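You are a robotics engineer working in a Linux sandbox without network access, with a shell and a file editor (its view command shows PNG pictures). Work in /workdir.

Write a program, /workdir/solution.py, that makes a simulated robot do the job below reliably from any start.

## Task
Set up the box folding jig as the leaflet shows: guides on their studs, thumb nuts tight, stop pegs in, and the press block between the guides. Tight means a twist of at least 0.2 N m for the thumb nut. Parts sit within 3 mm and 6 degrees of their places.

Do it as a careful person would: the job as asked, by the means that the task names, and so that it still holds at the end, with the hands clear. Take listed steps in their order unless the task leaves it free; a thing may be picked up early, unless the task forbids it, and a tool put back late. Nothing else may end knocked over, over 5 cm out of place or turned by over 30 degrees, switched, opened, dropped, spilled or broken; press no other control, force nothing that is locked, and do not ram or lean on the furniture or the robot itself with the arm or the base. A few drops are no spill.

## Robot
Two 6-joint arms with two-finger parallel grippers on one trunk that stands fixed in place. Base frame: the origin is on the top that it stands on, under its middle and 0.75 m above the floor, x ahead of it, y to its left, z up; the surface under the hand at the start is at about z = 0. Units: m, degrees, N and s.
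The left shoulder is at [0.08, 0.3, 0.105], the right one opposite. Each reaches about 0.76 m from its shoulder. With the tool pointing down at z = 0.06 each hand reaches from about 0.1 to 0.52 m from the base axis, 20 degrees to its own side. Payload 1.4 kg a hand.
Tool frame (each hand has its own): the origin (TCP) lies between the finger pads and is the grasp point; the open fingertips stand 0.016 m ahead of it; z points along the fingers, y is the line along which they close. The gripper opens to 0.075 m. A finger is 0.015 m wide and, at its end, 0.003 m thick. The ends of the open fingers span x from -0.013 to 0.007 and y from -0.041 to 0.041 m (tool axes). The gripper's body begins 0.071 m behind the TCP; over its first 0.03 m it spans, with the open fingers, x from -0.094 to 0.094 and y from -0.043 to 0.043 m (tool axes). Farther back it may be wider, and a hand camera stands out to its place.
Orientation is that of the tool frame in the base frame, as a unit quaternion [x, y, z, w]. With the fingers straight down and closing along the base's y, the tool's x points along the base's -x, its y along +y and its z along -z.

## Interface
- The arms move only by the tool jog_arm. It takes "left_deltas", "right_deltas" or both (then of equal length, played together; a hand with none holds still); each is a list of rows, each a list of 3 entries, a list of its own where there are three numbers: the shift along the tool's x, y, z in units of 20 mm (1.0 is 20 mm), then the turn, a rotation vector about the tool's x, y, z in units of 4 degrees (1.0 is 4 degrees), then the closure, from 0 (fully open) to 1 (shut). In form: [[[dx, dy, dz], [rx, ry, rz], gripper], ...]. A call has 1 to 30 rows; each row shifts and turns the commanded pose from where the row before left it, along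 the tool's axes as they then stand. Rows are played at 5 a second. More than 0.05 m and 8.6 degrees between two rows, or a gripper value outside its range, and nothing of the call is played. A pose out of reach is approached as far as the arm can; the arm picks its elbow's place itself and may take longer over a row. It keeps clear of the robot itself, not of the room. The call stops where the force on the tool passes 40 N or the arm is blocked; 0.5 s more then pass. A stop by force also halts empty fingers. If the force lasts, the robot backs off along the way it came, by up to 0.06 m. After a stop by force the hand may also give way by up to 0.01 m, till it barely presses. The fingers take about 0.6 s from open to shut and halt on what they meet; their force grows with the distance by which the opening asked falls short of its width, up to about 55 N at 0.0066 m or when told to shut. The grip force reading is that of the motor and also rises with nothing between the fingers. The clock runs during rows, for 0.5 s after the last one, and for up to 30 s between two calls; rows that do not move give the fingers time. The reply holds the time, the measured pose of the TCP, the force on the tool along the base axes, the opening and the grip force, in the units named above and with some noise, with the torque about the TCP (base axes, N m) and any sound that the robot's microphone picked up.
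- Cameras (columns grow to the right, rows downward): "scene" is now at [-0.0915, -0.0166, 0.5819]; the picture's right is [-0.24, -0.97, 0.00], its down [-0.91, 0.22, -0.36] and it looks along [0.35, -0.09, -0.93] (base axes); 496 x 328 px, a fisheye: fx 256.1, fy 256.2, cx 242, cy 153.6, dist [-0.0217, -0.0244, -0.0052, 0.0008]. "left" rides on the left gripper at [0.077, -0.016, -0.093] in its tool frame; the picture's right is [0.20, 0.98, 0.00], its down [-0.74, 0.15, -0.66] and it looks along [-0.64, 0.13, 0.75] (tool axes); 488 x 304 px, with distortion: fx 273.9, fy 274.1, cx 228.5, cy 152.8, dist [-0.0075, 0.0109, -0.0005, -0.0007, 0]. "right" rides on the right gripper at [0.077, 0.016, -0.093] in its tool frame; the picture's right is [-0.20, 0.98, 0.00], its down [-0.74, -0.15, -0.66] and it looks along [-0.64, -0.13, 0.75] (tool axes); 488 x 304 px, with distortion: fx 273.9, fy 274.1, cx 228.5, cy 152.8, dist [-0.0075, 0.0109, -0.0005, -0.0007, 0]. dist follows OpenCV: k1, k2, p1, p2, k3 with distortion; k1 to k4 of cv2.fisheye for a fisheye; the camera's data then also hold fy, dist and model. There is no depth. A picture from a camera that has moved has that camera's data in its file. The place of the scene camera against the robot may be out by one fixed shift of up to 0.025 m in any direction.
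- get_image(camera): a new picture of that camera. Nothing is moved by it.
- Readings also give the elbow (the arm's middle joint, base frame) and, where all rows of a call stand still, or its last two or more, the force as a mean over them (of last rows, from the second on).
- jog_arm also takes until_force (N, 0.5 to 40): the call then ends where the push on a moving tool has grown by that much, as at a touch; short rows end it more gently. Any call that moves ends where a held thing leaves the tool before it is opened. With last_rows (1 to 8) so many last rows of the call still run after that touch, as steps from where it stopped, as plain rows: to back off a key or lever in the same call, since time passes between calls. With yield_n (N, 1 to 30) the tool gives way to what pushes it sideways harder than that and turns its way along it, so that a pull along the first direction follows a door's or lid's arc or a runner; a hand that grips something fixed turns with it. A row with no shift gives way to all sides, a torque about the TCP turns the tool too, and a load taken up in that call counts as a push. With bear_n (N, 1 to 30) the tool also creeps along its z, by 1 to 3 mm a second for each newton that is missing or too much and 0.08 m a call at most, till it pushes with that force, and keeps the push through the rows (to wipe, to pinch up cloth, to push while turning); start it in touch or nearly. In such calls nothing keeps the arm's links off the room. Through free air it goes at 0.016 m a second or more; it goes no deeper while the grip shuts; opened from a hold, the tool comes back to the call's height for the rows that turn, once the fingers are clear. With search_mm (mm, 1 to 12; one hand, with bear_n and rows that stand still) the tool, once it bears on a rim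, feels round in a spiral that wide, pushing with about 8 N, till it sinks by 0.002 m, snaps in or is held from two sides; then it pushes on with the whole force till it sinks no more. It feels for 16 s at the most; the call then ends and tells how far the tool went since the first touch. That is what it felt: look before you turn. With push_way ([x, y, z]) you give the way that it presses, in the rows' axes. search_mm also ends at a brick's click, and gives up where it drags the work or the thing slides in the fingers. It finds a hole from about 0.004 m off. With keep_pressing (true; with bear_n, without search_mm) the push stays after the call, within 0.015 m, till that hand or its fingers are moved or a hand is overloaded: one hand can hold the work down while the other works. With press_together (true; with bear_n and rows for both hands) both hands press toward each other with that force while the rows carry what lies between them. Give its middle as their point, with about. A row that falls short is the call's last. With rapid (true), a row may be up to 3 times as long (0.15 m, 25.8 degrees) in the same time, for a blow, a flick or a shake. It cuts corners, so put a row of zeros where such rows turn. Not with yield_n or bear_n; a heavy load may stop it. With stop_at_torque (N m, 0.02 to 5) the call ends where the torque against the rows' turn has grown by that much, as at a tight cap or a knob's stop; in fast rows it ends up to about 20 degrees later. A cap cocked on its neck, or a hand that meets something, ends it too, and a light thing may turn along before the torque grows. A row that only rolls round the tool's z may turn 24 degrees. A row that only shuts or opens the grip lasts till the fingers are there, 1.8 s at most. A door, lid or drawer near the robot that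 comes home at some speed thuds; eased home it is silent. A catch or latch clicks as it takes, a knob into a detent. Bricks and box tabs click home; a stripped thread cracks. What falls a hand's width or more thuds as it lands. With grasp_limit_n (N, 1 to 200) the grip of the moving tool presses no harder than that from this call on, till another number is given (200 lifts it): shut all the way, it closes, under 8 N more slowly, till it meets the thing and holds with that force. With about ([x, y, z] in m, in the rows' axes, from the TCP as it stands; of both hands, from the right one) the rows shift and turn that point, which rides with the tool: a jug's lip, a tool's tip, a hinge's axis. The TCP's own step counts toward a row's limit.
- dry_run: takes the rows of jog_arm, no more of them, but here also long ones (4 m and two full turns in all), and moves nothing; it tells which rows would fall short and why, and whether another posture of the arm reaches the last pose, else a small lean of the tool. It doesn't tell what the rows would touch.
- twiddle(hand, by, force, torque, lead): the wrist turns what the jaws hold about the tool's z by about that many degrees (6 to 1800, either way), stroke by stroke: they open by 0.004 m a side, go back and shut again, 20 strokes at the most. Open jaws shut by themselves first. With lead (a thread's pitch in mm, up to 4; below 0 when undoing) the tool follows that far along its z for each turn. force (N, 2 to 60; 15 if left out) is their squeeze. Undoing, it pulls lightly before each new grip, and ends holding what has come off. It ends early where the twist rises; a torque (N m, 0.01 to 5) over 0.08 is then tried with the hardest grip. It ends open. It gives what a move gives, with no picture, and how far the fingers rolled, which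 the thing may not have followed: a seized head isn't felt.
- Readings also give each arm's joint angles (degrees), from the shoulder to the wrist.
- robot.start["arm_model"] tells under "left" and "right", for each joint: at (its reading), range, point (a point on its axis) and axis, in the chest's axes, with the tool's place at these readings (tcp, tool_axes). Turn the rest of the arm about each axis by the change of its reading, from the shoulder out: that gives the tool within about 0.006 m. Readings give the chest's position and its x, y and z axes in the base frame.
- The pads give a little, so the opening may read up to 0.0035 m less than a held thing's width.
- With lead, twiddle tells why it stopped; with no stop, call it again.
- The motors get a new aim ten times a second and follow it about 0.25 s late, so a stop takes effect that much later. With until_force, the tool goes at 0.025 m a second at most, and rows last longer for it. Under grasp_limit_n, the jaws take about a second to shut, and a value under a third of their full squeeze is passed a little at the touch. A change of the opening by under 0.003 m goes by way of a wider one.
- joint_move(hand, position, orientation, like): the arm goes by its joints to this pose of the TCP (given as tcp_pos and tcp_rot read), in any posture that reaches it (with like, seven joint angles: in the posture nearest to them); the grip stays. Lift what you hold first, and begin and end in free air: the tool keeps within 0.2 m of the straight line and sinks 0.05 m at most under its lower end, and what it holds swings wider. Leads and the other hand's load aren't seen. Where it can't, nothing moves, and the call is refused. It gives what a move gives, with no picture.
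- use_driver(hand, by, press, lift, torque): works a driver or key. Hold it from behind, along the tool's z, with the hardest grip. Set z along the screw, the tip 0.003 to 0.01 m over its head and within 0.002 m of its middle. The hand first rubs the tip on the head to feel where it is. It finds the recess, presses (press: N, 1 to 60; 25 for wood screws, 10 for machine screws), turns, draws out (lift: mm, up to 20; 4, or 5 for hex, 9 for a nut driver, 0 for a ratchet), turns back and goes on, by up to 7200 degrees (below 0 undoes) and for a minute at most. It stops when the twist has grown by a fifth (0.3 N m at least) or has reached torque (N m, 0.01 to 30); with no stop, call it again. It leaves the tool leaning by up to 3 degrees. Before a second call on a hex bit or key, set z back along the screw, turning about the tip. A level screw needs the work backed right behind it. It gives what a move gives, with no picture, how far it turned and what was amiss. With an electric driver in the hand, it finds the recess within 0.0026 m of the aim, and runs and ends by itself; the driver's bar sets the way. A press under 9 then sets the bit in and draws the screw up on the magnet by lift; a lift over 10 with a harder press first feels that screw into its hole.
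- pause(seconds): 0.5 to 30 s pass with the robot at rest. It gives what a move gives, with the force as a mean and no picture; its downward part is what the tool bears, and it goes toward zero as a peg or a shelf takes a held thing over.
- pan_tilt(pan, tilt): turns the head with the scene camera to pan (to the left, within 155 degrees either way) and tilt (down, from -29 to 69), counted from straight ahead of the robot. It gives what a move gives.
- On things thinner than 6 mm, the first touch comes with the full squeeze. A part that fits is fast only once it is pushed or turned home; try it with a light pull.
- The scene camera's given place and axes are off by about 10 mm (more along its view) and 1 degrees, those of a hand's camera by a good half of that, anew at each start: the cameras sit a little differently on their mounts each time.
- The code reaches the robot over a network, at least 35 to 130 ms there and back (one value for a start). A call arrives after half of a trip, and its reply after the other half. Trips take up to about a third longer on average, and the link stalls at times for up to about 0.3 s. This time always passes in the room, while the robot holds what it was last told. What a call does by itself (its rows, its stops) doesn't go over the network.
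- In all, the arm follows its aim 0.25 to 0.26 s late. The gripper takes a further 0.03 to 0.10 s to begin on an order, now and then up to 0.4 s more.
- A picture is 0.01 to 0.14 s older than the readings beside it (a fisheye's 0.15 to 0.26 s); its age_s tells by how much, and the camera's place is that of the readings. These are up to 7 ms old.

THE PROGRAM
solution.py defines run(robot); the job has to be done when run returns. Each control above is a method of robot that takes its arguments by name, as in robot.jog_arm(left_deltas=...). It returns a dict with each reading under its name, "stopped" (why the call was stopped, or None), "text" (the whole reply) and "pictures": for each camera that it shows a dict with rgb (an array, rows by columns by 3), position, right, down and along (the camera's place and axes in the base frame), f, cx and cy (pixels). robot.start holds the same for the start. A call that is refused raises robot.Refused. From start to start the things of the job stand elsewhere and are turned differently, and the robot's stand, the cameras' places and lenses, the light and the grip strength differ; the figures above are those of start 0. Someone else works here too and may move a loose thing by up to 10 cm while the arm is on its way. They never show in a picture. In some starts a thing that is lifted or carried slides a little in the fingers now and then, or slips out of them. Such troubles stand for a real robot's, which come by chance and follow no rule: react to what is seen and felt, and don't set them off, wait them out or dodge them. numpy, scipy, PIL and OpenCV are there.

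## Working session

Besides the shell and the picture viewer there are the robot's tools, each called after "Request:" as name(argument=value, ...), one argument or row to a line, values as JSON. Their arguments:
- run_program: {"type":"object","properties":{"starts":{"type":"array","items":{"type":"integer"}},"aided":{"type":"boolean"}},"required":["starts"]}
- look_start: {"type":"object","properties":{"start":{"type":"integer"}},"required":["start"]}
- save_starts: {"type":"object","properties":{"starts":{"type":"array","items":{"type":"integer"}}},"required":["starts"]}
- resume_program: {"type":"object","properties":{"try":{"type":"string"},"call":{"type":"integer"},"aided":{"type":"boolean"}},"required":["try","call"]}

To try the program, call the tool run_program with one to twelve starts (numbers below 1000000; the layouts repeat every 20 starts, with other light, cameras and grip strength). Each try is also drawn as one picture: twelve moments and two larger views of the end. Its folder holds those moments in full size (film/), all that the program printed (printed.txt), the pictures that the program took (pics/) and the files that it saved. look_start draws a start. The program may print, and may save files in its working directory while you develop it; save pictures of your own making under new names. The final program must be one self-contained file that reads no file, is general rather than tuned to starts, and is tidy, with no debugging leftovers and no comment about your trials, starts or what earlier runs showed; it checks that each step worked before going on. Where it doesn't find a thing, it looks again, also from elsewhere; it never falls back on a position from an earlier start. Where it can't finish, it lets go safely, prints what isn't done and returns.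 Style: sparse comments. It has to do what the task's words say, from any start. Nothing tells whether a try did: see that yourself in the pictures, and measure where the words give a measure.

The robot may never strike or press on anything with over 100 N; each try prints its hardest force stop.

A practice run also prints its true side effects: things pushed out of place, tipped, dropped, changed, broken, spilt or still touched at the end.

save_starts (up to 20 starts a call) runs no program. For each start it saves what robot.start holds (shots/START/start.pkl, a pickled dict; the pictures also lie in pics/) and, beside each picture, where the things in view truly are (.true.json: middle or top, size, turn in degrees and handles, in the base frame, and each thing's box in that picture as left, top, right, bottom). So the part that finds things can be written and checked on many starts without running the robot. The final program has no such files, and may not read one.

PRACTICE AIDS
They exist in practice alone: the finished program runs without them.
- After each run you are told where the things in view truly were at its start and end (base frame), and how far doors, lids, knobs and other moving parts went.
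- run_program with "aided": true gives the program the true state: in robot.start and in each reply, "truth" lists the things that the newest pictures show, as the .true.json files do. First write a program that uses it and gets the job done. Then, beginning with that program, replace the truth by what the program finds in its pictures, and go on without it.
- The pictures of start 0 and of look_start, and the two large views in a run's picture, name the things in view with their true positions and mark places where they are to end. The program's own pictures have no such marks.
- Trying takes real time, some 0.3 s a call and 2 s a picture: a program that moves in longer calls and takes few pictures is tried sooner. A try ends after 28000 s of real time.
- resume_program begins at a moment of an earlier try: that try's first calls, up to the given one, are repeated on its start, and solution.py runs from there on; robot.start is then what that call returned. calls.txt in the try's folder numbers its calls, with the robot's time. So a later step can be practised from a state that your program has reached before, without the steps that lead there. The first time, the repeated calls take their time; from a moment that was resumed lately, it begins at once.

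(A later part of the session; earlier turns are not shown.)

```bash
cd /workdir && cat src/a_geom.py src/b_shapes.py
```

```text
from contextlib import suppress

import cv2
import numpy as np
from scipy.linalg import block_diag
from scipy.spatial import ConvexHull
from scipy.spatial.transform import Rotation

MM = 0.001
DEG = np.pi / 180
X, Y, Z = np.eye(3)
DOWN = np.diag([-1.0, 1.0, -1.0])


# ---------------------------------------------------------------- geometry

def rot(v):
    return cv2.Rodrigues(np.asarray(v, float))[0]


def rotvec(R):
    return Rotation.from_matrix(R).as_rotvec()


def frame(R=np.eye(3), p=(0, 0, 0)):
    T = np.eye(4)
    T[:3, :3], T[:3, 3] = R, p
    return T


def flat(x, y, z, yaw=0.0):
    return frame(rot(Z * yaw), (x, y, z))


def inv(T):
    return frame(T[:3, :3].T, -T[:3, :3].T @ T[:3, 3])


def apply(T, points):
    return np.asarray(points, float) @ T[:3, :3].T + T[:3, 3]


def moved(T, d):
    """Shift by d[:3] and turn by d[3:] about the frame's origin, along the outer axes."""
    return frame(rot(d[3:]) @ T[:3, :3], T[:3, 3] + d[:3])


def offset(A, B):
    """The d with moved(B, d) == A."""
    return np.r_[A[:3, 3] - B[:3, 3], rotvec(A[:3, :3] @ B[:3, :3].T)]


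def shifted(T, v):
    return frame(T[:3, :3], T[:3, 3] + v)


def heading(T):
    return np.arctan2(T[1, 0], T[0, 0])


def wrap(a, period=2 * np.pi):
    return (a + period / 2) % period - period / 2


def norm(v):
    return np.linalg.norm(v, axis=-1)


def unit(v):
    return v / (norm(v)[..., None] + 1e-12)


def angle(a, b):
    return np.arccos(np.clip(a @ b, -1, 1))


def skew(v):
    return np.cross(np.eye(3), v)


def spread(*sigmas):
    """A pose's covariance from deviations in mm (three) and degrees (three)."""
    return np.diag(np.multiply(sigmas, np.repeat([MM, DEG], 3)) ** 2)


def turned(cov, T):
    """A covariance along the axes of T, expressed along the outer axes."""
    axes = np.kron(np.eye(2), T[:3, :3])
    return axes @ cov @ axes.T


def carried(arm):
    """How a small motion of a frame moves another that is fixed to it at the distance arm."""
    return np.block([[np.eye(3), -skew(arm)], [np.zeros((3, 3)), np.eye(3)]])


class Piece:
    """A convex solid, given by its corners in mm."""

    def __init__(self, corners, colour=None):
        self.points = np.asarray(corners, float) * MM
        self.colour = colour
        hull = ConvexHull(self.points)
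        self.facets = hull.equations
        self.planes = self.facets[np.unique(np.round(self.facets, 6), axis=0, return_index=True)[1]]
        self.edges = np.array([(*np.delete(s, k), f, g) for f, s in enumerate(hull.simplices)
                               for k, g in enumerate(hull.neighbors[f])
                               if f < g and self.facets[f, :3] @ self.facets[g, :3] < 1 - 1e-8])
        self.centre = (self.points.min(0) + self.points.max(0)) / 2
        self.radius = norm(self.points - self.centre).max()

    def hit(self, origin, rays):
        """Distance along each ray to the solid, inf where it misses."""
        out = np.full(len(rays), np.inf)
        to = self.centre - origin
        near = np.flatnonzero(to @ to - (rays @ to) ** 2 < self.radius ** 2)
        if len(near):
            rate = rays[near] @ self.planes[:, :3].T
            rate[np.abs(rate) < 1e-12] = 1e-12
            t = -(self.planes[:, :3] @ origin + self.planes[:, 3]) / rate
            enter = np.where(rate < 0, t, 0).max(1)
            leave = np.where(rate > 0, t, np.inf).min(1)
            out[near] = np.where(enter < leave, enter, np.inf)
        return out

    def gap(self, points):
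        """A lower bound of the points' distance from the solid; negative inside."""
        return (points @ self.planes[:, :3].T + self.planes[:, 3]).max(1)


def box(x0, x1, y0, y1, z0, z1):
    return [(x, y, z) for x in (x0, x1) for y in (y0, y1) for z in (z0, z1)]


def lathe(profile, x=0.0, y=0.0, sides=20):
    a = np.arange(sides) * 2 * np.pi / sides
    return np.vstack([np.c_[x + r * np.cos(a), y + r * np.sin(a), np.full(sides, z)] for r, z in profile])


def extrude(profile, width):
    return [(x, y, z) for y in (-width / 2, width / 2) for x, z in profile]
from a_geom import *  # build: drop


# ---------------------------------------------------------------- the things
# The world frame lies on the table under the middle of the plate, x away from the robot.

BOARD_TOP, PLATE_TOP = 8 * MM, 20 * MM
STUDS = {"near": (-114.5, 0, np.pi), "far": (114.5, 0, 0.0),
         "left": (0, 123.5, np.pi / 2), "right": (0, -123.5, -np.pi / 2)}
PEG_HOLES = {"near left": (-96, 105), "far right": (96, -105)}
HOLDER, HOLDER_HOLES = (-130, -100, -312, -208), [(-115, -227), (-115, -293)]
THREAD_TOP, NUT_SEAT, PITCH = 34 * MM, 28 * MM, 1 * MM


class Shape:
    """Convex pieces, rims of holes, the period of the turn about z and the ways to lie at rest."""

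    def __init__(self, colour, pieces, rims=(), period=2 * np.pi, rests=()):
        self.colour, self.pieces, self.rims, self.period = colour, pieces, rims, period
        self.points = np.vstack([piece.points for piece in pieces])
        self.centre = (self.points.min(0) + self.points.max(0)) / 2
        self.radius = norm(self.points - self.centre).max()
        self.rests = [np.eye(3), *rests]
        edges = [piece.points[piece.edges[:, :2]] for piece in pieces]
        skin = np.vstack([np.linspace(a, b, int(norm(b - a) / (3 * MM)) + 2) for a, b in np.vstack(edges)])
        self.skin = skin[np.unique(np.round(skin / (2.5 * MM)), axis=0, return_index=True)[1]]


class Body:
    """A thing at a pose.

    found: the pose is known; close: from a hand's camera; seen: in its last picture; home: the pose in its place.
    """

    def __init__(self, shape, T=np.eye(4), name=""):
        self.shape, self.T, self.name = shape, T, name
        self.found = self.close = self.seen = self.tight = False
        self.place = self.home = self.turns = None

    @property
    def centre(self):
        return apply(self.T, self.shape.centre)

    @property
    def mirrors(self):
        """Whether this is a nut whose polished side takes on the colour of the mat or a blue guide."""
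        return self.shape is NUT and abs(self.T[0, 3]) < 0.15 and abs(self.T[1, 3]) < 0.075 and self.T[2, 2] > 0.9

    @property
    def coloured(self):
        return [NUT_FACE] if self.mirrors else [piece for piece in self.shape.pieces if piece.colour]


def ring(x, y, z, r, facing=1):
    return lathe([(r, z)], x, y, 16) * MM, facing


def guide(colour, width):
    """Its origin lies under the stud's hole, its wall toward -x."""
    foot = extrude([(-51, 0), (15.6, 0), (15.6, 8.5), (-51, 8.5)], width - 0.02)
    wall = extrude([(-52, 0), (-38.4, 0), (-38.4, 44.2), (-44.3, 44.2), (-52, 24.2)], width)
    return Shape(colour, [Piece(foot, colour), Piece(wall, colour)], [ring(0, 0, 8.5, 3.6), ring(-23.9, 0, 8.5, 3.5)],
                 rests=[rot(X * np.pi / 2), rot(-X * np.pi / 2), rot(-Y * np.pi / 2)])


def finger(side):
    """In the tool frame, with the jaws shut."""
    levels = [(12.9, 12.3, 6.4, 6.9, -5.4, -0.3, 2.65), (-14.1, -14.1, 6.4, 7.2, -28.4, 0.5, 7.16),
              (-50, -50, 8.4, 7, -61, 2.95, 22.4), (-71, -71, 9, 7, -70, 4.7, 26)]
    cuts = np.array([[(a, inner, z), (b, outer, z), (c, inner, back), (c, outer, back)]
                     for z, back, a, b, c, inner, outer in levels]) * (1, side, 1)
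    return Shape("dark", [Piece(np.vstack(cuts[k:k + 2]), "dark" if k < 2 else None) for k in range(3)])


GUIDES = {"blue": guide("blue", 57.5), "yellow": guide("yellow", 41.6)}
NUT = Shape("yellow", [Piece(lathe([(12.8, 5.5), (12.8, 16.5)], sides=24), "yellow"),
                       Piece(lathe([(8, 0), (8, 5.6)], sides=12))],
            [ring(0, 0, 16.5, 3.27), ring(0, 0, 16.5, 12.8), ring(0, 0, 0, 3.27, -1), ring(0, 0, 0, 8, -1)],
            period=0, rests=[rot(Y * np.pi / 2), rot(Y * np.pi)])
NUT_FACE = Piece(lathe([(12.6, 16.3), (12.6, 16.5)], sides=24), "yellow")
PEG = Shape("red", [Piece(lathe([(8, 0.4), (8, 24.3), (5.3, 32)]), "red"),
                    Piece(lathe([(3, -9), (4, -7), (4, 0.5)], sides=10))], period=0, rests=[rot(Y * np.pi / 2)])
BLOCK = Shape("wood", [Piece(box(-58.2, 58.2, -67.8, 67.8, 0, 12.1), "wood"), Piece(lathe([(11, 12), (11, 50)])),
                       Piece(lathe([(11, 48), (18, 55), (18, 60.3), (14, 66)]), "wood")], period=np.pi)
FINGERS = {side: finger(side) for side in (1, -1)}
HAND = Shape("dark", [Piece(box(-94, 15, -52, 52, -130, -71))])
CAMERA = Shape("dark", [Piece(box(-17, 17, -17, 17, -28, 5))])

BOARD = Body(Shape("grey", [Piece(box(-160, 160, -370, 370, 0, 8), "grey")]), name="board")
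PLATE = Body(Shape("steel", [Piece(box(-134.5, 134.5, -143.5, 143.5, 8, 20))],
                   [ring(x, y, 20, 4.5) for x, y in PEG_HOLES.values()]), name="plate")
MAT = Body(Shape("green", [Piece(box(-60.1, 60.1, -69.1, 69.1, 20.2, 20.4), "green")]), name="mat")
PINS = Body(Shape("steel", [Piece(lathe([(3, 20), (3, top)], x - back * np.cos(a), y - back * np.sin(a), 8))
                            for x, y, a in STUDS.values() for back, top in ((0, 41), (24, 32))]), name="studs")
RACK = Body(Shape("white", [Piece(box(*HOLDER, 8, 20))], [ring(x, y, 20, 4.5) for x, y in HOLDER_HOLES]), name="holder")
TABLE = Body(Shape("table", [Piece(box(-300, 300, -500, 500, -20, 0))]), name="table")
LEAFLET = Body(Shape("paper", [Piece(extrude([(160, 0), (353, 265), (353, 0)], 420))]), name="leaflet")
FIXED = [BOARD, PLATE, MAT, PINS, RACK]


def ground(x, y):
    """The height of the fixed surface at a place."""
    x, y = x / MM, y / MM
    if (abs(x) < 134.5 and abs(y) < 143.5) or (HOLDER[0] < x < HOLDER[1] and HOLDER[2] < y < HOLDER[3]):
        return PLATE_TOP
    return BOARD_TOP if abs(x) < 160 and abs(y) < 370 else 0.0


def resting(shape, R, x, y):
    """The pose of a thing turned by R that rests with its middle at x, y."""
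    T = frame(R, np.r_[x, y, 0] - R @ shape.centre)
    plugged = shape is PEG and R[2, 2] > 0.9
    T[2, 3] = ground(x, y) - (0 if plugged else (shape.points @ R[2]).min())
    return T


def settled(shape, T):
    """The pose at rest that T is close to; T itself if there is none."""
    for rest in shape.rests:
        rested = resting(shape, rot(np.cross(T[:3, :3] @ rest[2], Z)) @ T[:3, :3], *apply(T, shape.centre)[:2])
        if angle(T[2, :3], rest[2]) < 4 * DEG and abs(rested[2, 3] - T[2, 3]) < 3 * MM:
            return rested
    return T


class Place:
    """Where a thing is to go; its point tip has to be aimed when the thing is at each of the entries above it."""

    def __init__(self, name, shape, T, entries=(), tip=0.0):
        self.name, self.shape, self.T, self.tip = name, shape, T, Z * tip * MM
        self.entries = [entry * MM for entry in entries]
        self.entry = max(self.entries, default=0.0)

    def has(self, part):
        d = offset(part.T, self.T)
        turn = wrap(d[5], self.shape.period) if self.shape.period else 0.0
        if self.shape is NUT:
            d[2] = max(d[2], 0)
        return (part.shape is self.shape and norm(d[:2]) < (2 if self.shape is BLOCK else 2.8) * MM
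                and abs(d[2]) < 2.8 * MM and angle(part.T[:3, 2], Z) < 6 * DEG and abs(turn) < 6 * DEG)


def peg_hole(name, x, y):
    return Place(name, PEG, flat(x * MM, y * MM, PLATE_TOP), [9], -9)


PLACES = ([Place(side + " guide", GUIDES["yellow" if y else "blue"], flat(x * MM, y * MM, PLATE_TOP, yaw), [21])
           for side, (x, y, yaw) in STUDS.items()]
          + [Place(side + " thumb nut", NUT, flat(STUDS[side][0] * MM, STUDS[side][1] * MM, THREAD_TOP), [7])
             for side in ("far", "left", "near", "right")]
          + [peg_hole(side + " stop peg", x, y) for side, (x, y) in PEG_HOLES.items()]
          + [Place("press block", BLOCK, flat(0, 0, PLATE_TOP), [46, 6])])
```

```bash
cd /workdir && cat src/c_vision.py src/d_arm.py
```

```text
from b_shapes import *  # build: drop


# ---------------------------------------------------------------- pictures

GRAZING = 0.2
WARM = ["yellow", "wood", "table"]


def ramp(v, low, high):
    return np.clip((v - low) / (high - low), 0, 1).astype(np.float32)


class View:
    """One picture with its lens, its colour maps and the camera's pose T."""

    def __init__(self, picture):
        self.f = np.array([picture["f"], picture.get("fy", picture["f"])])
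        self.c = np.array([picture["cx"], picture["cy"]])
        self.dist = np.array(picture.get("dist", np.zeros(5)), float)
        self.fisheye = picture.get("model") == "fisheye"
        axes = np.c_[picture["right"], picture["down"], picture["along"]]
        self.T = frame(Rotation.from_matrix(axes).as_matrix(), picture["position"])
        light = cv2.GaussianBlur((picture["rgb"].astype(np.float32) / 255) ** 2.2, (0, 0), 0.7)
        rgb = 255 * light ** (1 / 2.2)
        self.size = np.array(rgb.shape[1::-1])
        glare = ramp(rgb[..., :2].min(2), 235, 248)
        few = rgb[::3, ::3].reshape(-1, 3)
        few = few[(np.ptp(few, axis=1) < 0.25 * few.max(1)) & (few.max(1) > 70) & (few.max(1) < 245)]
        if len(few) > 300:
            grey = np.median(few / few.mean(1, keepdims=True), axis=0)
            rgb = rgb / grey.astype(np.float32)
        self.rgb, self.light = rgb, light
        r, g, b = np.moveaxis(rgb, 2, 0)
        total = r + g + b + 20
        yellowness, redness = (np.minimum(r, g) - b) / total, (r - g) / total
        red = ramp(redness, 0.15, 0.22) * ramp(yellowness, 0.14, 0.09)
        warm = ramp((r - b) / total, 0.07, 0.14) * (1 - red)
        self.maps = {
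            "green": ramp(-redness, 0.04, 0.09) * ramp((g - b) / total, -0.01, 0.02),
            "blue": ramp((b - r) / total, 0.06, 0.15) * ramp((b - g) / total, 0.02, 0.06),
            "yellow": warm * ramp(yellowness, 0.06, 0.12),
            "gold": warm * ramp(yellowness, 0.13, 0.18),
            "red": red,
            "wood": warm * ramp(yellowness, 0.22, 0.16),
            "grey": ramp(np.ptp(rgb, axis=2) / total, 0.12, 0.06) * ramp(total, 120, 180),
            "dark": ramp(rgb.max(2), 110, 80) * ramp(np.ptp(rgb, axis=2), 26, 14),
            "glare": glare,
        }

    def lens(self, p):
        """Camera coordinates to pixels."""
        k = self.dist
        if self.fisheye:
            r = np.hypot(p[:, 0], p[:, 1]) + 1e-12
            a = np.arctan2(r, p[:, 2])
            bent = a * (1 + k[0] * a ** 2 + k[1] * a ** 4 + k[2] * a ** 6 + k[3] * a ** 8)
            return p[:, :2] * (np.where(a < 1.35, bent, a) / r)[:, None] * self.f + self.c
        x, y = (p[:, :2] / np.maximum(p[:, 2:], 0.005)).T
        r2 = np.minimum(x * x + y * y, 2.0)
        s = 1 + r2 * (k[0] + r2 * (k[1] + r2 * k[4]))
        near = r2 < 2.0
        u = x * s + near * (2 * k[2] * x * y + k[3] * (r2 + 2 * x * x))
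        v = y * s + near * (2 * k[3] * x * y + k[2] * (r2 + 2 * y * y))
        return np.c_[u, v] * self.f + self.c

    def project(self, points):
        return self.lens(apply(inv(self.T), np.atleast_2d(points)))

    def rays(self, pixels):
        """Unit rays through the pixels, in the base frame."""
        pixels = np.atleast_2d(pixels)
        m = (pixels - self.c) / self.f
        for _ in range(7 if self.fisheye else 3):
            r = norm(m)[:, None] + 1e-12
            d = np.c_[m * np.sin(r) / r, np.cos(r)] if self.fisheye else np.c_[m, np.ones(len(m))]
            m = m + (pixels - self.lens(d)) / self.f
        return unit(d) @ self.T[:3, :3].T

    def on_plane(self, pixels, z):
        rays = self.rays(pixels)
        return self.T[:3, 3] + rays * ((z - self.T[2, 3]) / np.minimum(rays[:, 2], -1e-3))[:, None]

    def inside(self, pixels, border=0):
        return np.all((pixels >= border) & (pixels <= self.size - 1 - border), axis=-1)

    def sample(self, image, pixels):
        grid = np.ascontiguousarray(pixels.reshape(len(pixels), -1, 2), np.float32)
        out = cv2.remap(image, grid, None, cv2.INTER_LINEAR, borderMode=cv2.BORDER_REPLICATE)
        return out.reshape(pixels.shape[:-1] + image.shape[2:])


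def cast(view, bodies, pixels):
    """For each pixel the index of the nearest body (-1: none) and its distance."""
    rays = view.rays(pixels)
    depth = np.full(len(rays), np.inf)
    index = np.full(len(rays), -1)
    for i, body in enumerate(bodies):
        eye = apply(inv(body.T), view.T[:3, 3])
        local = rays @ body.T[:3, :3]
        for piece in body.shape.pieces:
            t = piece.hit(eye, local)
            index[t < depth] = i
            depth = np.minimum(depth, t)
    return index, depth


def outline(view, body, spacing):
    """Samples along a body's contours and the rims of its holes.

    Gives the points (body frame), pixels, outward normals in the picture and a rim flag.
    """
    eye = apply(inv(body.T), view.T[:3, 3])
    to_camera = inv(view.T) @ body.T
    starts, ends, inner, rim = [], [], [], []
    for piece in (piece for piece in body.shape.pieces if piece.colour):
        facing = (piece.facets[:, :3] @ eye + piece.facets[:, 3]) / norm(eye - piece.centre)
        e = piece.edges[(facing[piece.edges[:, 2]] > 0) != (facing[piece.edges[:, 3]] > 0)]
        if body.shape in GUIDES.values():
            e = e[facing[e[:, 2:]].max(1) > GRAZING]
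        starts.append(piece.points[e[:, 0]])
        ends.append(piece.points[e[:, 1]])
        inner.append(np.tile(piece.points.mean(0), (len(e), 1)))
        rim += [False] * len(e)
    for ring, side in body.shape.rims:
        centre = ring.mean(0)
        if side * unit(eye - centre)[2] > 0.35:
            starts.append(ring)
            ends.append(np.roll(ring, 1, 0))
            inner.append(2 * ring - centre)
            rim += [True] * len(ring)
    if not rim:
        return np.zeros((0, 3)), np.zeros((0, 2)), np.zeros((0, 2)), np.zeros(0, bool)
    a, b, inner, rim = np.vstack(starts), np.vstack(ends), np.vstack(inner), np.array(rim)
    reach = np.maximum(np.minimum(norm(a - eye), norm(b - eye)), 0.06)
    length = np.r_[0, np.cumsum(np.minimum(norm(np.cross(a - eye, b - eye)) / reach ** 2, 3) * view.f[0])]
    s = np.arange(spacing / 2, length[-1], spacing)
    i = np.searchsorted(length, s) - 1
    points = a[i] + (b - a)[i] * ((s - length[i]) / (length[i + 1] - length[i]))[:, None]
    seen = apply(to_camera, points)
    pixels = view.lens(seen)
    along = unit(view.lens(apply(to_camera, points + 1e-4 * unit(b - a)[i])) - pixels)
    normals = np.c_[along[:, 1], -along[:, 0]]
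    inward = view.lens(apply(to_camera, points + 1e-4 * unit(inner[i] - points))) - pixels
    normals *= -np.sign((normals * inward).sum(1))[:, None]
    keep = (seen[:, 2] > 0.02) & view.inside(pixels, 4)
    return points[keep], pixels[keep], normals[keep], rim[i][keep]


def visible_outline(view, body, bodies, spacing=3.0):
    """The outline's samples that nothing hides, each with a flag if its two sides are alike in colour."""
    points, pixels, normals, rim = outline(view, body, spacing)
    if not len(points):
        return points, pixels, normals, rim
    steps = np.array([-3.0, -0.7, 0.7, 3.5])
    probes = pixels[:, None] + normals[:, None] * steps[:, None]
    index, depth = (v.reshape(-1, 4) for v in cast(view, bodies, probes.reshape(-1, 2)))
    own = index == bodies.index(body)
    colours = np.array([b.shape.colour for b in bodies] + ["table"])[index]
    distance = norm(apply(body.T, points) - view.T[:3, 3])
    clean = own[:, 0] & own[:, 1] & (depth[:, 1] > distance - 0.02) & (depth[:, 2:].min(1) > distance - 0.01)
    alike = np.isin(colours[:, 2:], WARM if body.shape.colour in WARM else body.shape.colour).any(1)
    alike |= body.mirrors & (points[:, 2] < NUT_FACE.points[:, 2].min())
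    apart = ~own[:, 2:].any(1) & (~alike | (not view.fisheye))
    keep = clean & np.where(rim, own.all(1) & (depth[:, 1] > distance - 0.003), apart)
    return points[keep], pixels[keep], normals[keep], (rim | alike)[keep]


def find_edges(view, colour, pixels, normals, alike, reach):
    """How far along its normal each sample's edge lies in the picture; nan where none is seen."""
    rows = np.arange(len(pixels))
    tangents = np.c_[-normals[:, 1], normals[:, 0]]

    def profile(image, at):
        centre = pixels[:, None] + normals[:, None] * at[..., None]
        return sum(view.sample(image, centre + k * tangents[:, None]) for k in (-1, 0, 1)) / 3

    shift, ok = np.zeros(len(pixels)), np.ones(len(pixels), bool)
    if colour in view.maps:
        at = np.arange(-reach - 3, reach + 3.1)
        member = profile(view.maps[colour], at[None])
        score = (member[:, :-6] + member[:, 1:-5] - member[:, 5:-1] - member[:, 6:]) / 2
        sharp = score + 0.3 * (member[:, 2:-4] - member[:, 4:-2])
        best = np.argmax(sharp - 0.35 * np.abs(at[3:-3]) / reach, axis=1)
        shift = np.where(alike, 0, at[3:-3][best])
        ok = np.where(alike, reach <= 4, score[rows, best] > 0.5)
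        width = 2.0
    else:
        width = float(reach)
    at = np.arange(-width - 1, width + 1.1, 0.5)
    rgb = profile(view.light, shift[:, None] + at)
    if colour in view.maps:
        contrast = unit(rgb[:, :2].mean(1) - rgb[:, -2:].mean(1))
        level = (rgb * contrast[:, None]).sum(2)
    else:
        level = rgb.sum(2) / np.sqrt(3)
    slope = (level[:, :-2] - level[:, 2:]) / (norm(rgb).mean(1, keepdims=True) + 0.02)
    k = np.argmax(slope[:, 1:-1], axis=1) + 1
    left, mid, right = slope[rows, k - 1], slope[rows, k], slope[rows, k + 1]
    ok &= (mid > 0.05) & (mid >= left) & (mid >= right)
    peak = at[k + 1] + 0.25 * (right - left) / np.maximum(2 * mid - left - right, 1e-6)
    return np.where(ok, shift + peak, np.nan)


def sees(view, body):
    p = apply(inv(view.T), body.centre)
    reach = norm(p)
    return reach < body.shape.radius or angle(p / reach, Z) < 0.9 + 0.4 * view.fisheye + body.shape.radius / reach


def edge_samples(view, body, bodies, reach):
    """Outline points in the world, the pixel gradient of each, how far off its edge is seen and how many count."""
    points, pixels, normals, alike = visible_outline(view, body, bodies, 3.0 if reach < 5 else 6.0)
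    if not len(points):
        return points, points, np.zeros(0), 0
    miss = find_edges(view, body.shape.colour, pixels, normals, alike, reach)
    if body is BOARD:
        beyond = pixels + normals * (np.nan_to_num(miss) + 4)[:, None]
        shaded = (points[:, 2] < BOARD_TOP - MM) & (not view.fisheye)
        miss[(view.sample(view.maps["wood"], beyond) < 0.5) | (points[:, 0] > 0.155) | shaded] = np.nan
    world = apply(body.T, points)
    seen = apply(inv(view.T), world)
    gradient = np.stack([((view.lens(seen + 1e-5 * e) - pixels) * normals).sum(1) / 1e-5 for e in np.eye(3)], 1)
    return world, gradient @ view.T[:3, :3].T, miss, len(miss) - (alike & np.isnan(miss)).sum() // 2


def fit(view, doubt, used, bodies, loose=None, riding=(), reaches=(12, 8, 5, 3, 3)):
    """Moves the camera and the loose bodies until the outlines of the used bodies lie on the picture's edges.

    doubt and the values of loose are covariances of poses; riding bodies move with the camera.
    Gives the covariances afterwards and, for each body, the counts of samples and of those that fit.
    """
    loose = loose or {}
    slot = {body: slice(6 * k + 6, 6 * k + 12) for k, body in enumerate(loose)}
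    prior = np.linalg.inv(block_diag(doubt, *loose.values()))
    bodies = [body for body in bodies if sees(view, body)]
    total = np.zeros(len(prior))
    for reach in reaches:
        rows, misses, owners, tally = [np.zeros((0, len(prior)))], [np.zeros(0)], [], {}
        for body in used:
            if body in bodies:
                world, gradient, miss, count = edge_samples(view, body, bodies, reach)
                J = np.zeros((len(miss), len(prior)))
                if body not in riding:
                    J[:, :6] = -np.c_[gradient, np.cross(world - view.T[:3, 3], gradient)]
                if body in slot:
                    J[:, slot[body]] = np.c_[gradient, np.cross(world - body.T[:3, 3], gradient)]
                ok = np.isfinite(miss)
                rows.append(J[ok])
                misses.append(miss[ok])
                owners += [body] * ok.sum()
                tally[body] = [count, 0]
        J, miss = np.vstack(rows), np.concatenate(misses)
        step = np.zeros(len(prior))
        for scale in (0.7, 0.35, 0.25, 0.25):
            weight = (1 + ((miss - J @ step) / (reach * scale)) ** 2) ** -2 / (0.25 * reach) ** 2
            H = J.T @ (J * weight[:, None]) + prior
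            step = np.linalg.solve(H, J.T @ (weight * miss) - prior @ total)
        total += step
        before, view.T = view.T, moved(view.T, step[:6])
        for body in loose:
            body.T = moved(body.T, step[slot[body]])
        for body in riding:
            body.T = view.T @ inv(before) @ body.T
    for body, good in zip(owners, np.abs(miss - J @ step) < 1.0):
        tally[body][1] += good
    cov = np.linalg.inv(H)
    return {view: cov[:6, :6], **{body: cov[k, k] for body, k in slot.items()}}, tally


def paint(view, bodies, grow=0):
    """The bodies' silhouette; without grow only their coloured pieces."""
    mask = np.zeros(view.size[::-1], np.uint8)
    for body in bodies:
        for piece in body.shape.pieces if grow else body.coloured:
            seen = apply(inv(view.T) @ body.T, piece.points)
            if seen[:, 2].min() > 0.005:
                corners = np.clip(view.lens(seen), -2000, 2000) * 16
                cv2.fillConvexPoly(mask, cv2.convexHull(corners.astype(np.int32)), 1, shift=4)
    return cv2.dilate(mask, np.ones((2 * grow + 1,) * 2, np.uint8))


def colour_share(view, body, bodies):
    """How many pixels of a body should be in sight, and which share of them has its colour."""
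    rows, columns = np.nonzero(cv2.erode(paint(view, [body]), np.ones((3, 3), np.uint8)))
    stride = len(rows) // 300 + 1
    rows, columns = rows[::stride], columns[::stride]
    if not len(rows):
        return 0, 0.0
    own = cast(view, bodies, np.c_[columns, rows].astype(float))[0] == bodies.index(body)
    match = np.maximum(view.maps[body.shape.colour], view.maps["glare"] * body.mirrors)[rows, columns]
    return own.sum() * stride, match[own].sum() / max(own.sum(), 1)


def slide(view, body, evidence, reach):
    """The best sum of evidence under the body's silhouette within reach, its area and its shift in pixels."""
    mask = paint(view, [body])
    x, y, w, h = cv2.boundingRect(mask)
    if not w:
        return -1.0, 1, np.zeros(2)
    padded = cv2.copyMakeBorder(evidence, reach, reach, reach, reach, cv2.BORDER_CONSTANT, value=0)
    window = padded[y:y + h + 2 * reach, x:x + w + 2 * reach]
    scores = cv2.matchTemplate(window, mask[y:y + h, x:x + w].astype(np.float32), cv2.TM_CCORR)
    _, best, _, at = cv2.minMaxLoc(scores)
    return best, int(mask.sum()), np.array(at, float) - reach


def search(view, shape, evidence, tumbled=False):
    """Poses of a shape that cover blobs of the evidence, the best first, each with score and area."""
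    blobs = cv2.morphologyEx((evidence > 0.3).astype(np.uint8), cv2.MORPH_OPEN, np.ones((2, 2), np.uint8))
    _, _, stats, centres = cv2.connectedComponentsWithStats(blobs)
    results = []
    for k in 1 + np.argsort(-stats[1:, 4])[:8]:
        spot = view.on_plane(centres[k], BOARD_TOP + shape.centre[2])[0]
        probe = Body(shape, resting(shape, np.eye(3), *spot[:2]))
        if not 0.2 < stats[k, 4] / max(paint(view, [probe]).sum(), 1) < 6:
            continue
        for rest in shape.rests if tumbled else shape.rests[:1]:
            period = shape.period if abs(rest[2, 2]) > 0.9 else 2 * np.pi
            for yaw in np.arange(0, period + 1e-6, 15 * DEG)[:-1] if period else [0.0]:
                place, R = spot, rot(Z * yaw) @ rest
                for reach in (int(stats[k, 2:4].max()) // 2 + 3, 4):
                    probe.T = resting(shape, R, *place[:2])
                    score, area, shift = slide(view, probe, evidence, reach)
                    place = view.on_plane(view.project(probe.centre) + shift, probe.centre[2])[0]
                results.append((score, area, resting(shape, R, *place[:2])))
    return sorted(results, key=lambda result: -result[0])
from c_vision import *  # build: drop


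# ---------------------------------------------------------------- the arms

class Chain:
    """An arm's kinematics in the base frame, for one set of joint angles or many."""

    def __init__(self, model, chest):
        self.real = [i for i, axis in enumerate(model["axis"]) if np.any(axis)]
        self.rest = np.radians(model["at"])[self.real]
        self.limits = np.radians(model["range"])[self.real]
        self.points = np.array(model["point"])[self.real] + chest
        self.axes = unit(np.array(model["axis"])[self.real])
        self.home = frame(Rotation.from_matrix(np.transpose(model["tool_axes"])).as_matrix(), model["tcp"] + chest)
        self.twists = np.zeros((6, 4, 4))
        for twist, axis, point in zip(self.twists, self.axes, self.points):
            twist[:3, :3], twist[:3, 3] = skew(axis), np.cross(point, axis)

    def forward(self, q):
        """The tool's pose and its Jacobian."""
        a = (q - self.rest)[..., None, None]
        steps = np.eye(4) + np.sin(a) * self.twists + (1 - np.cos(a)) * (self.twists @ self.twists)
        for j in range(1, 6):
            steps[..., j, :, :] = steps[..., j - 1, :, :] @ steps[..., j, :, :]
        T = steps[..., 5, :, :] @ self.home
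        axes = (steps[..., :3, :3] @ self.axes[..., None])[..., 0]
        points = (steps[..., :3, :3] @ self.points[..., None])[..., 0] + steps[..., :3, 3]
        return T, np.swapaxes(np.concatenate([np.cross(axes, T[..., None, :3, 3] - points), axes], -1), -1, -2)

    def inverse(self, goal, q=None):
        """Joint angles for a pose, and whether they reach it; the limits are not looked at."""
        if q is None:
            wrist = goal[..., :3, 3] - 0.04 * goal[..., :3, 0] - 0.18 * goal[..., :3, 2] - self.points[0]
            azimuth = np.arctan2(wrist[..., 1], wrist[..., 0])
            yaw = np.arctan2(-goal[..., 0, 1] - goal[..., 1, 0], goal[..., 1, 1] - goal[..., 0, 0])
            q = np.tile(self.rest, goal.shape[:-2] + (1,))
            q[..., 0], q[..., 5] = azimuth * self.axes[0, 2], wrap(yaw - azimuth) * self.axes[5, 2]
        weight = np.repeat([1.0, 0.2], 3)
        for _ in range(20):
            T, J = self.forward(q)
            turn = np.cross(T[..., :3, :3], goal[..., :3, :3], axis=-2).sum(-1) / 2
            miss = np.concatenate([goal[..., :3, 3] - T[..., :3, 3], turn], -1) * weight
            if norm(miss).max() < 1e-6:
                break
            Jt = np.swapaxes(J, -1, -2) * weight
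            step = np.linalg.solve(Jt @ np.swapaxes(Jt, -1, -2) + 1e-6 * np.eye(6), Jt @ miss[..., None])[..., 0]
            q = q + step / np.maximum(np.abs(step).max(-1, keepdims=True) / 0.4, 1)
        return q, norm(miss) < 1e-4


SPAN = 0.075
ROW = 0.2
SHOULDER = np.eye(6)[1]
PLAY = spread(0.8, 0.8, 0.6, 0.2, 0.2, 0.2)
CREEP = spread(0.15, 0.15, 0, 0, 0, 0.02)
FRICTION = np.radians([[0.45, 1.4, 1.1, 1.35, 1.2, 0.9], [-0.45, -1.9, -1.1, -1.45, -1.2, -0.85]])


class Trouble(Exception):
    """A step did not work."""


class Lost(Trouble):
    """A picture does not fit the jig."""


class Slip(Trouble):
    """What the fingers held has slipped."""


class Arm:
    """An arm whose true pose is learnt from its camera and whose joint friction is led by the command."""

    def __init__(self, call, side, start, base):
        self.call, self.side, self.base = call, side, base
        self.chain = Chain(start["arm_model"][side], np.array(start["chest position"]))
        self.offsets, self.nudge = np.zeros(6), np.zeros(6)
        self.cov = block_diag(spread(20, 20, 8, 0.7, 0.7, 2), np.diag(np.radians([2, 2, 2, 3.5, 3, 3]) ** 2), PLAY)
        self.lead = FRICTION.copy()
        self.held = self.grip = self.taken = self.command = None
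        self.calibrated = self.parked = False
        self.closure = 0.0
        self.q = self.chain.rest
        self.note(start)
        self.mount = inv(self.reading) @ View(start["pictures"][side]).T
        self.mount_cov = spread(7, 4, 7, 0.4, 0.4, 0.4)

    def note(self, reply):
        side, before = self.side, self.q
        self.reading = frame(Rotation.from_quat(reply[side + "_tcp_rot"]).as_matrix(), reply[side + "_tcp_pos"])
        self.angles = [float(a) for a in reply[side + "_joint angles"]]
        self.q = self.chain.inverse(self.reading, np.radians(self.angles)[self.chain.real])[0]
        self.width = reply[side + "_width"]
        self.force, self.torque = np.array(reply[side + "_wrist_force"]), np.array(reply[side + "_torque"])
        keep = np.exp(-np.abs(self.q - before).sum() / (25 * DEG))
        self.nudge *= keep
        self.cov[12:] *= keep
        self.cov[:, 12:] *= keep
        self.cov[12:, 12:] += (1 - keep ** 2) * PLAY

    def pose(self, q=None):
        """The tool's pose in the world."""
        T = self.base @ self.chain.forward((self.q if q is None else q) + self.offsets)[0]
        T[..., :3, :3] = rot(self.nudge[3:]) @ T[..., :3, :3]
        T[..., :3, 3] += self.nudge[:3]
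        return T

    def jacobian(self, point):
        """How the joints move a point that rides with the tool."""
        J = np.kron(np.eye(2), self.base[:3, :3]) @ self.chain.forward(self.q + self.offsets)[1]
        return carried(point - self.pose()[:3, 3]) @ J

    def solve(self, T, seed=None):
        """Joint angles for tool poses in the world, and their distance from the limits (below 0: out of reach).

        A nearly stretched elbow counts as a limit, as the arm follows its aim badly there.
        """
        T = np.array(T)
        T[..., :3, :3] = rot(-self.nudge[3:]) @ T[..., :3, :3]
        T[..., :3, 3] -= self.nudge[:3]
        q, reached = self.chain.inverse(inv(self.base) @ T, None if seed is None else seed + self.offsets)
        q = q - self.offsets
        rooms = np.minimum(q - self.chain.limits[:, 0], self.chain.limits[:, 1] - q) - 2.2 * DEG
        rooms[..., 2] = np.minimum(rooms[..., 2], 0.45 * (q[..., 2] - 28 * DEG))
        rooms[..., 3] -= 0.3 * np.maximum(45 * DEG - q[..., 2], 0)
        return q, np.where(reached, rooms.min(-1), -1.0)

    def camera(self):
        """The camera's pose and its Jacobian with respect to the learnt errors."""
        tool = self.pose()
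        T = tool @ self.mount
        eye = T[:3, 3]
        return T, np.hstack([carried(eye - self.base[:3, 3]), self.jacobian(eye), carried(eye - tool[:3, 3])])

    def learn(self, seen, cov):
        """Takes in the camera's pose, and its covariance, as fitted to a picture."""
        for last in (False, True):
            T, J = self.camera()
            prior = J @ self.cov @ J.T
            gain = self.cov @ J.T @ np.linalg.inv(prior)
            step = gain @ offset(seen, T)
            self.base = moved(self.base, step[:6])
            self.offsets += step[6:12]
            self.nudge += step[12:]
            if last:
                self.cov = self.cov - gain @ (prior - cov) @ gain.T
        self.cov[:6, :6] += CREEP

    def hand(self, T=None, width=None):
        T = self.pose() if T is None else T
        half = (self.width if width is None else width) / 2
        fingers = [Body(FINGERS[side], T @ flat(0, side * half, 0)) for side in (1, -1)]
        return fingers + [Body(HAND, T), Body(CAMERA, T @ self.mount)]

    def anchor(self):
        """Makes the commanded pose known again; in free air only."""
        low, high = self.chain.limits.T
        T = self.chain.forward(np.clip(self.q + self.lead.mean(0), low + 0.01, high - 0.01))[0]
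        self.call("joint_move", hand=self.side, position=T[:3, 3].tolist(),
                  orientation=Rotation.from_matrix(T[:3, :3]).as_quat().tolist(), like=self.angles)
        self.command = T

    def play(self, aims, closures, **options):
        """Sends joint aims as rows."""
        low, high = self.chain.limits.T
        stretch = 3 if options.get("rapid") else 1
        rows, command = [], self.command
        for T, closure in zip(self.chain.forward(np.clip(aims, low + 0.003, high - 0.003))[0], closures):
            d, start = offset(T, command), command
            count = int(max(norm(d[:3]) / 0.049, norm(d[3:]) / (8.5 * DEG)) / stretch) + 1
            for k in range(1, count + 1):
                after = T if k == count else moved(start, d * k / count)
                step, command = inv(command) @ after, after
                shift, turn = np.round([step[:3, 3] / 0.02, rotvec(step[:3, :3]) / (4 * DEG)], 9).tolist()
                rows.append([shift, turn, closure])
        self.parked = False
        for k in range(0, len(rows), 30):
            reply = self.call("jog_arm", **{self.side + "_deltas": rows[k:k + 30]}, **options)
            self.closure = rows[k:k + 30][-1][2]
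            if reply["stopped"] or "out of reach" in reply["text"]:
                self.command = self.reading
                why = reply["stopped"] or "a pose was out of reach"
                raise (Slip if "left the tool" in why else Trouble)(why)
        self.command = command

    def follow(self, path, speed=0.22, turn=60 * DEG, width=None, jaws_first=False, free=True, **options):
        """Runs through joint angles, each joint's aim ahead by its friction; if free, it eases off at the end."""
        path = np.vstack([self.q, path])
        poses = self.chain.forward(path)[0]
        steps = np.array([offset(b, a) for a, b in zip(poses, poses[1:])])
        times = np.r_[0, np.cumsum(np.maximum(norm(steps[:, :3]) / speed, norm(steps[:, 3:]) / turn) + 1e-6)]
        count = int(times[-1] / ROW + 0.5) + 2
        pace = np.r_[0.0, 0.5, np.ones(count - 2), 0.4]
        samples = np.transpose([np.interp(np.cumsum(pace) / pace.sum() * times[-1], times, q) for q in path.T])
        aims, slack, way, run = [], self.q.copy(), np.zeros(6), np.zeros(6)
        for q in samples[1:]:
            going = np.abs(q - slack) > 0.06 * DEG
            run = np.where(going, np.where(np.sign(q - slack) == way, run, 0) + np.abs(q - slack), run)
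            way, slack = np.where(going, np.sign(q - slack), way), np.where(going, q, slack)
            lead = np.choose((1 - way).astype(int), [self.lead[0], self.lead.mean(0), self.lead[1]])
            aims += [samples[0] + lead] * (not aims) + [q + lead]
        aims = [self.q + self.lead.mean(0)] * 2 * jaws_first + aims + [aims[-1]] + [path[-1] + self.lead.mean(0)] * free
        closures = [self.closure if width is None else self.closure_for(width)] * len(aims)
        if jaws_first:
            closures[0] = self.closure
        self.play(np.array(aims), closures, rapid=bool(norm(steps[:, 3:]).sum() > 25 * DEG), **options)
        if free:
            miss = np.clip(path[-1] - self.q, -0.8 * DEG, 0.8 * DEG)
            gain = 0.3 * np.clip(run / (0.6 * DEG), 0, 1) * (np.abs(path[-1] - self.q) < 2 * DEG)
            self.lead += miss * gain * np.array([way > 0, way < 0])
            self.lead = FRICTION * np.clip(self.lead / FRICTION, 0.6, 1.45)

    def line(self, goal, start=None):
        """Joint angles along the straight way to a pose, as far as they are in reach."""
        q = self.q if start is None else start
        T = self.pose(q)
        d = offset(goal, T)
        count = int(max(norm(d[:3]) / (8 * MM), norm(d[3:]) / (6 * DEG))) + 1
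        path, room = self.solve([moved(T, d * k / count) for k in range(1, count + 1)], q)
        return np.vstack([q, path[:np.argmax(np.r_[room, -1] < -1.5 * DEG)]])

    @staticmethod
    def closure_for(width):
        return float(np.clip(1 - width / SPAN, 0, 1))

    def jaws(self, width):
        """Eases the joints off and moves the fingers alone."""
        self.play(np.array([self.q + self.lead.mean(0)] * 2), [self.closure, self.closure_for(width)])
```

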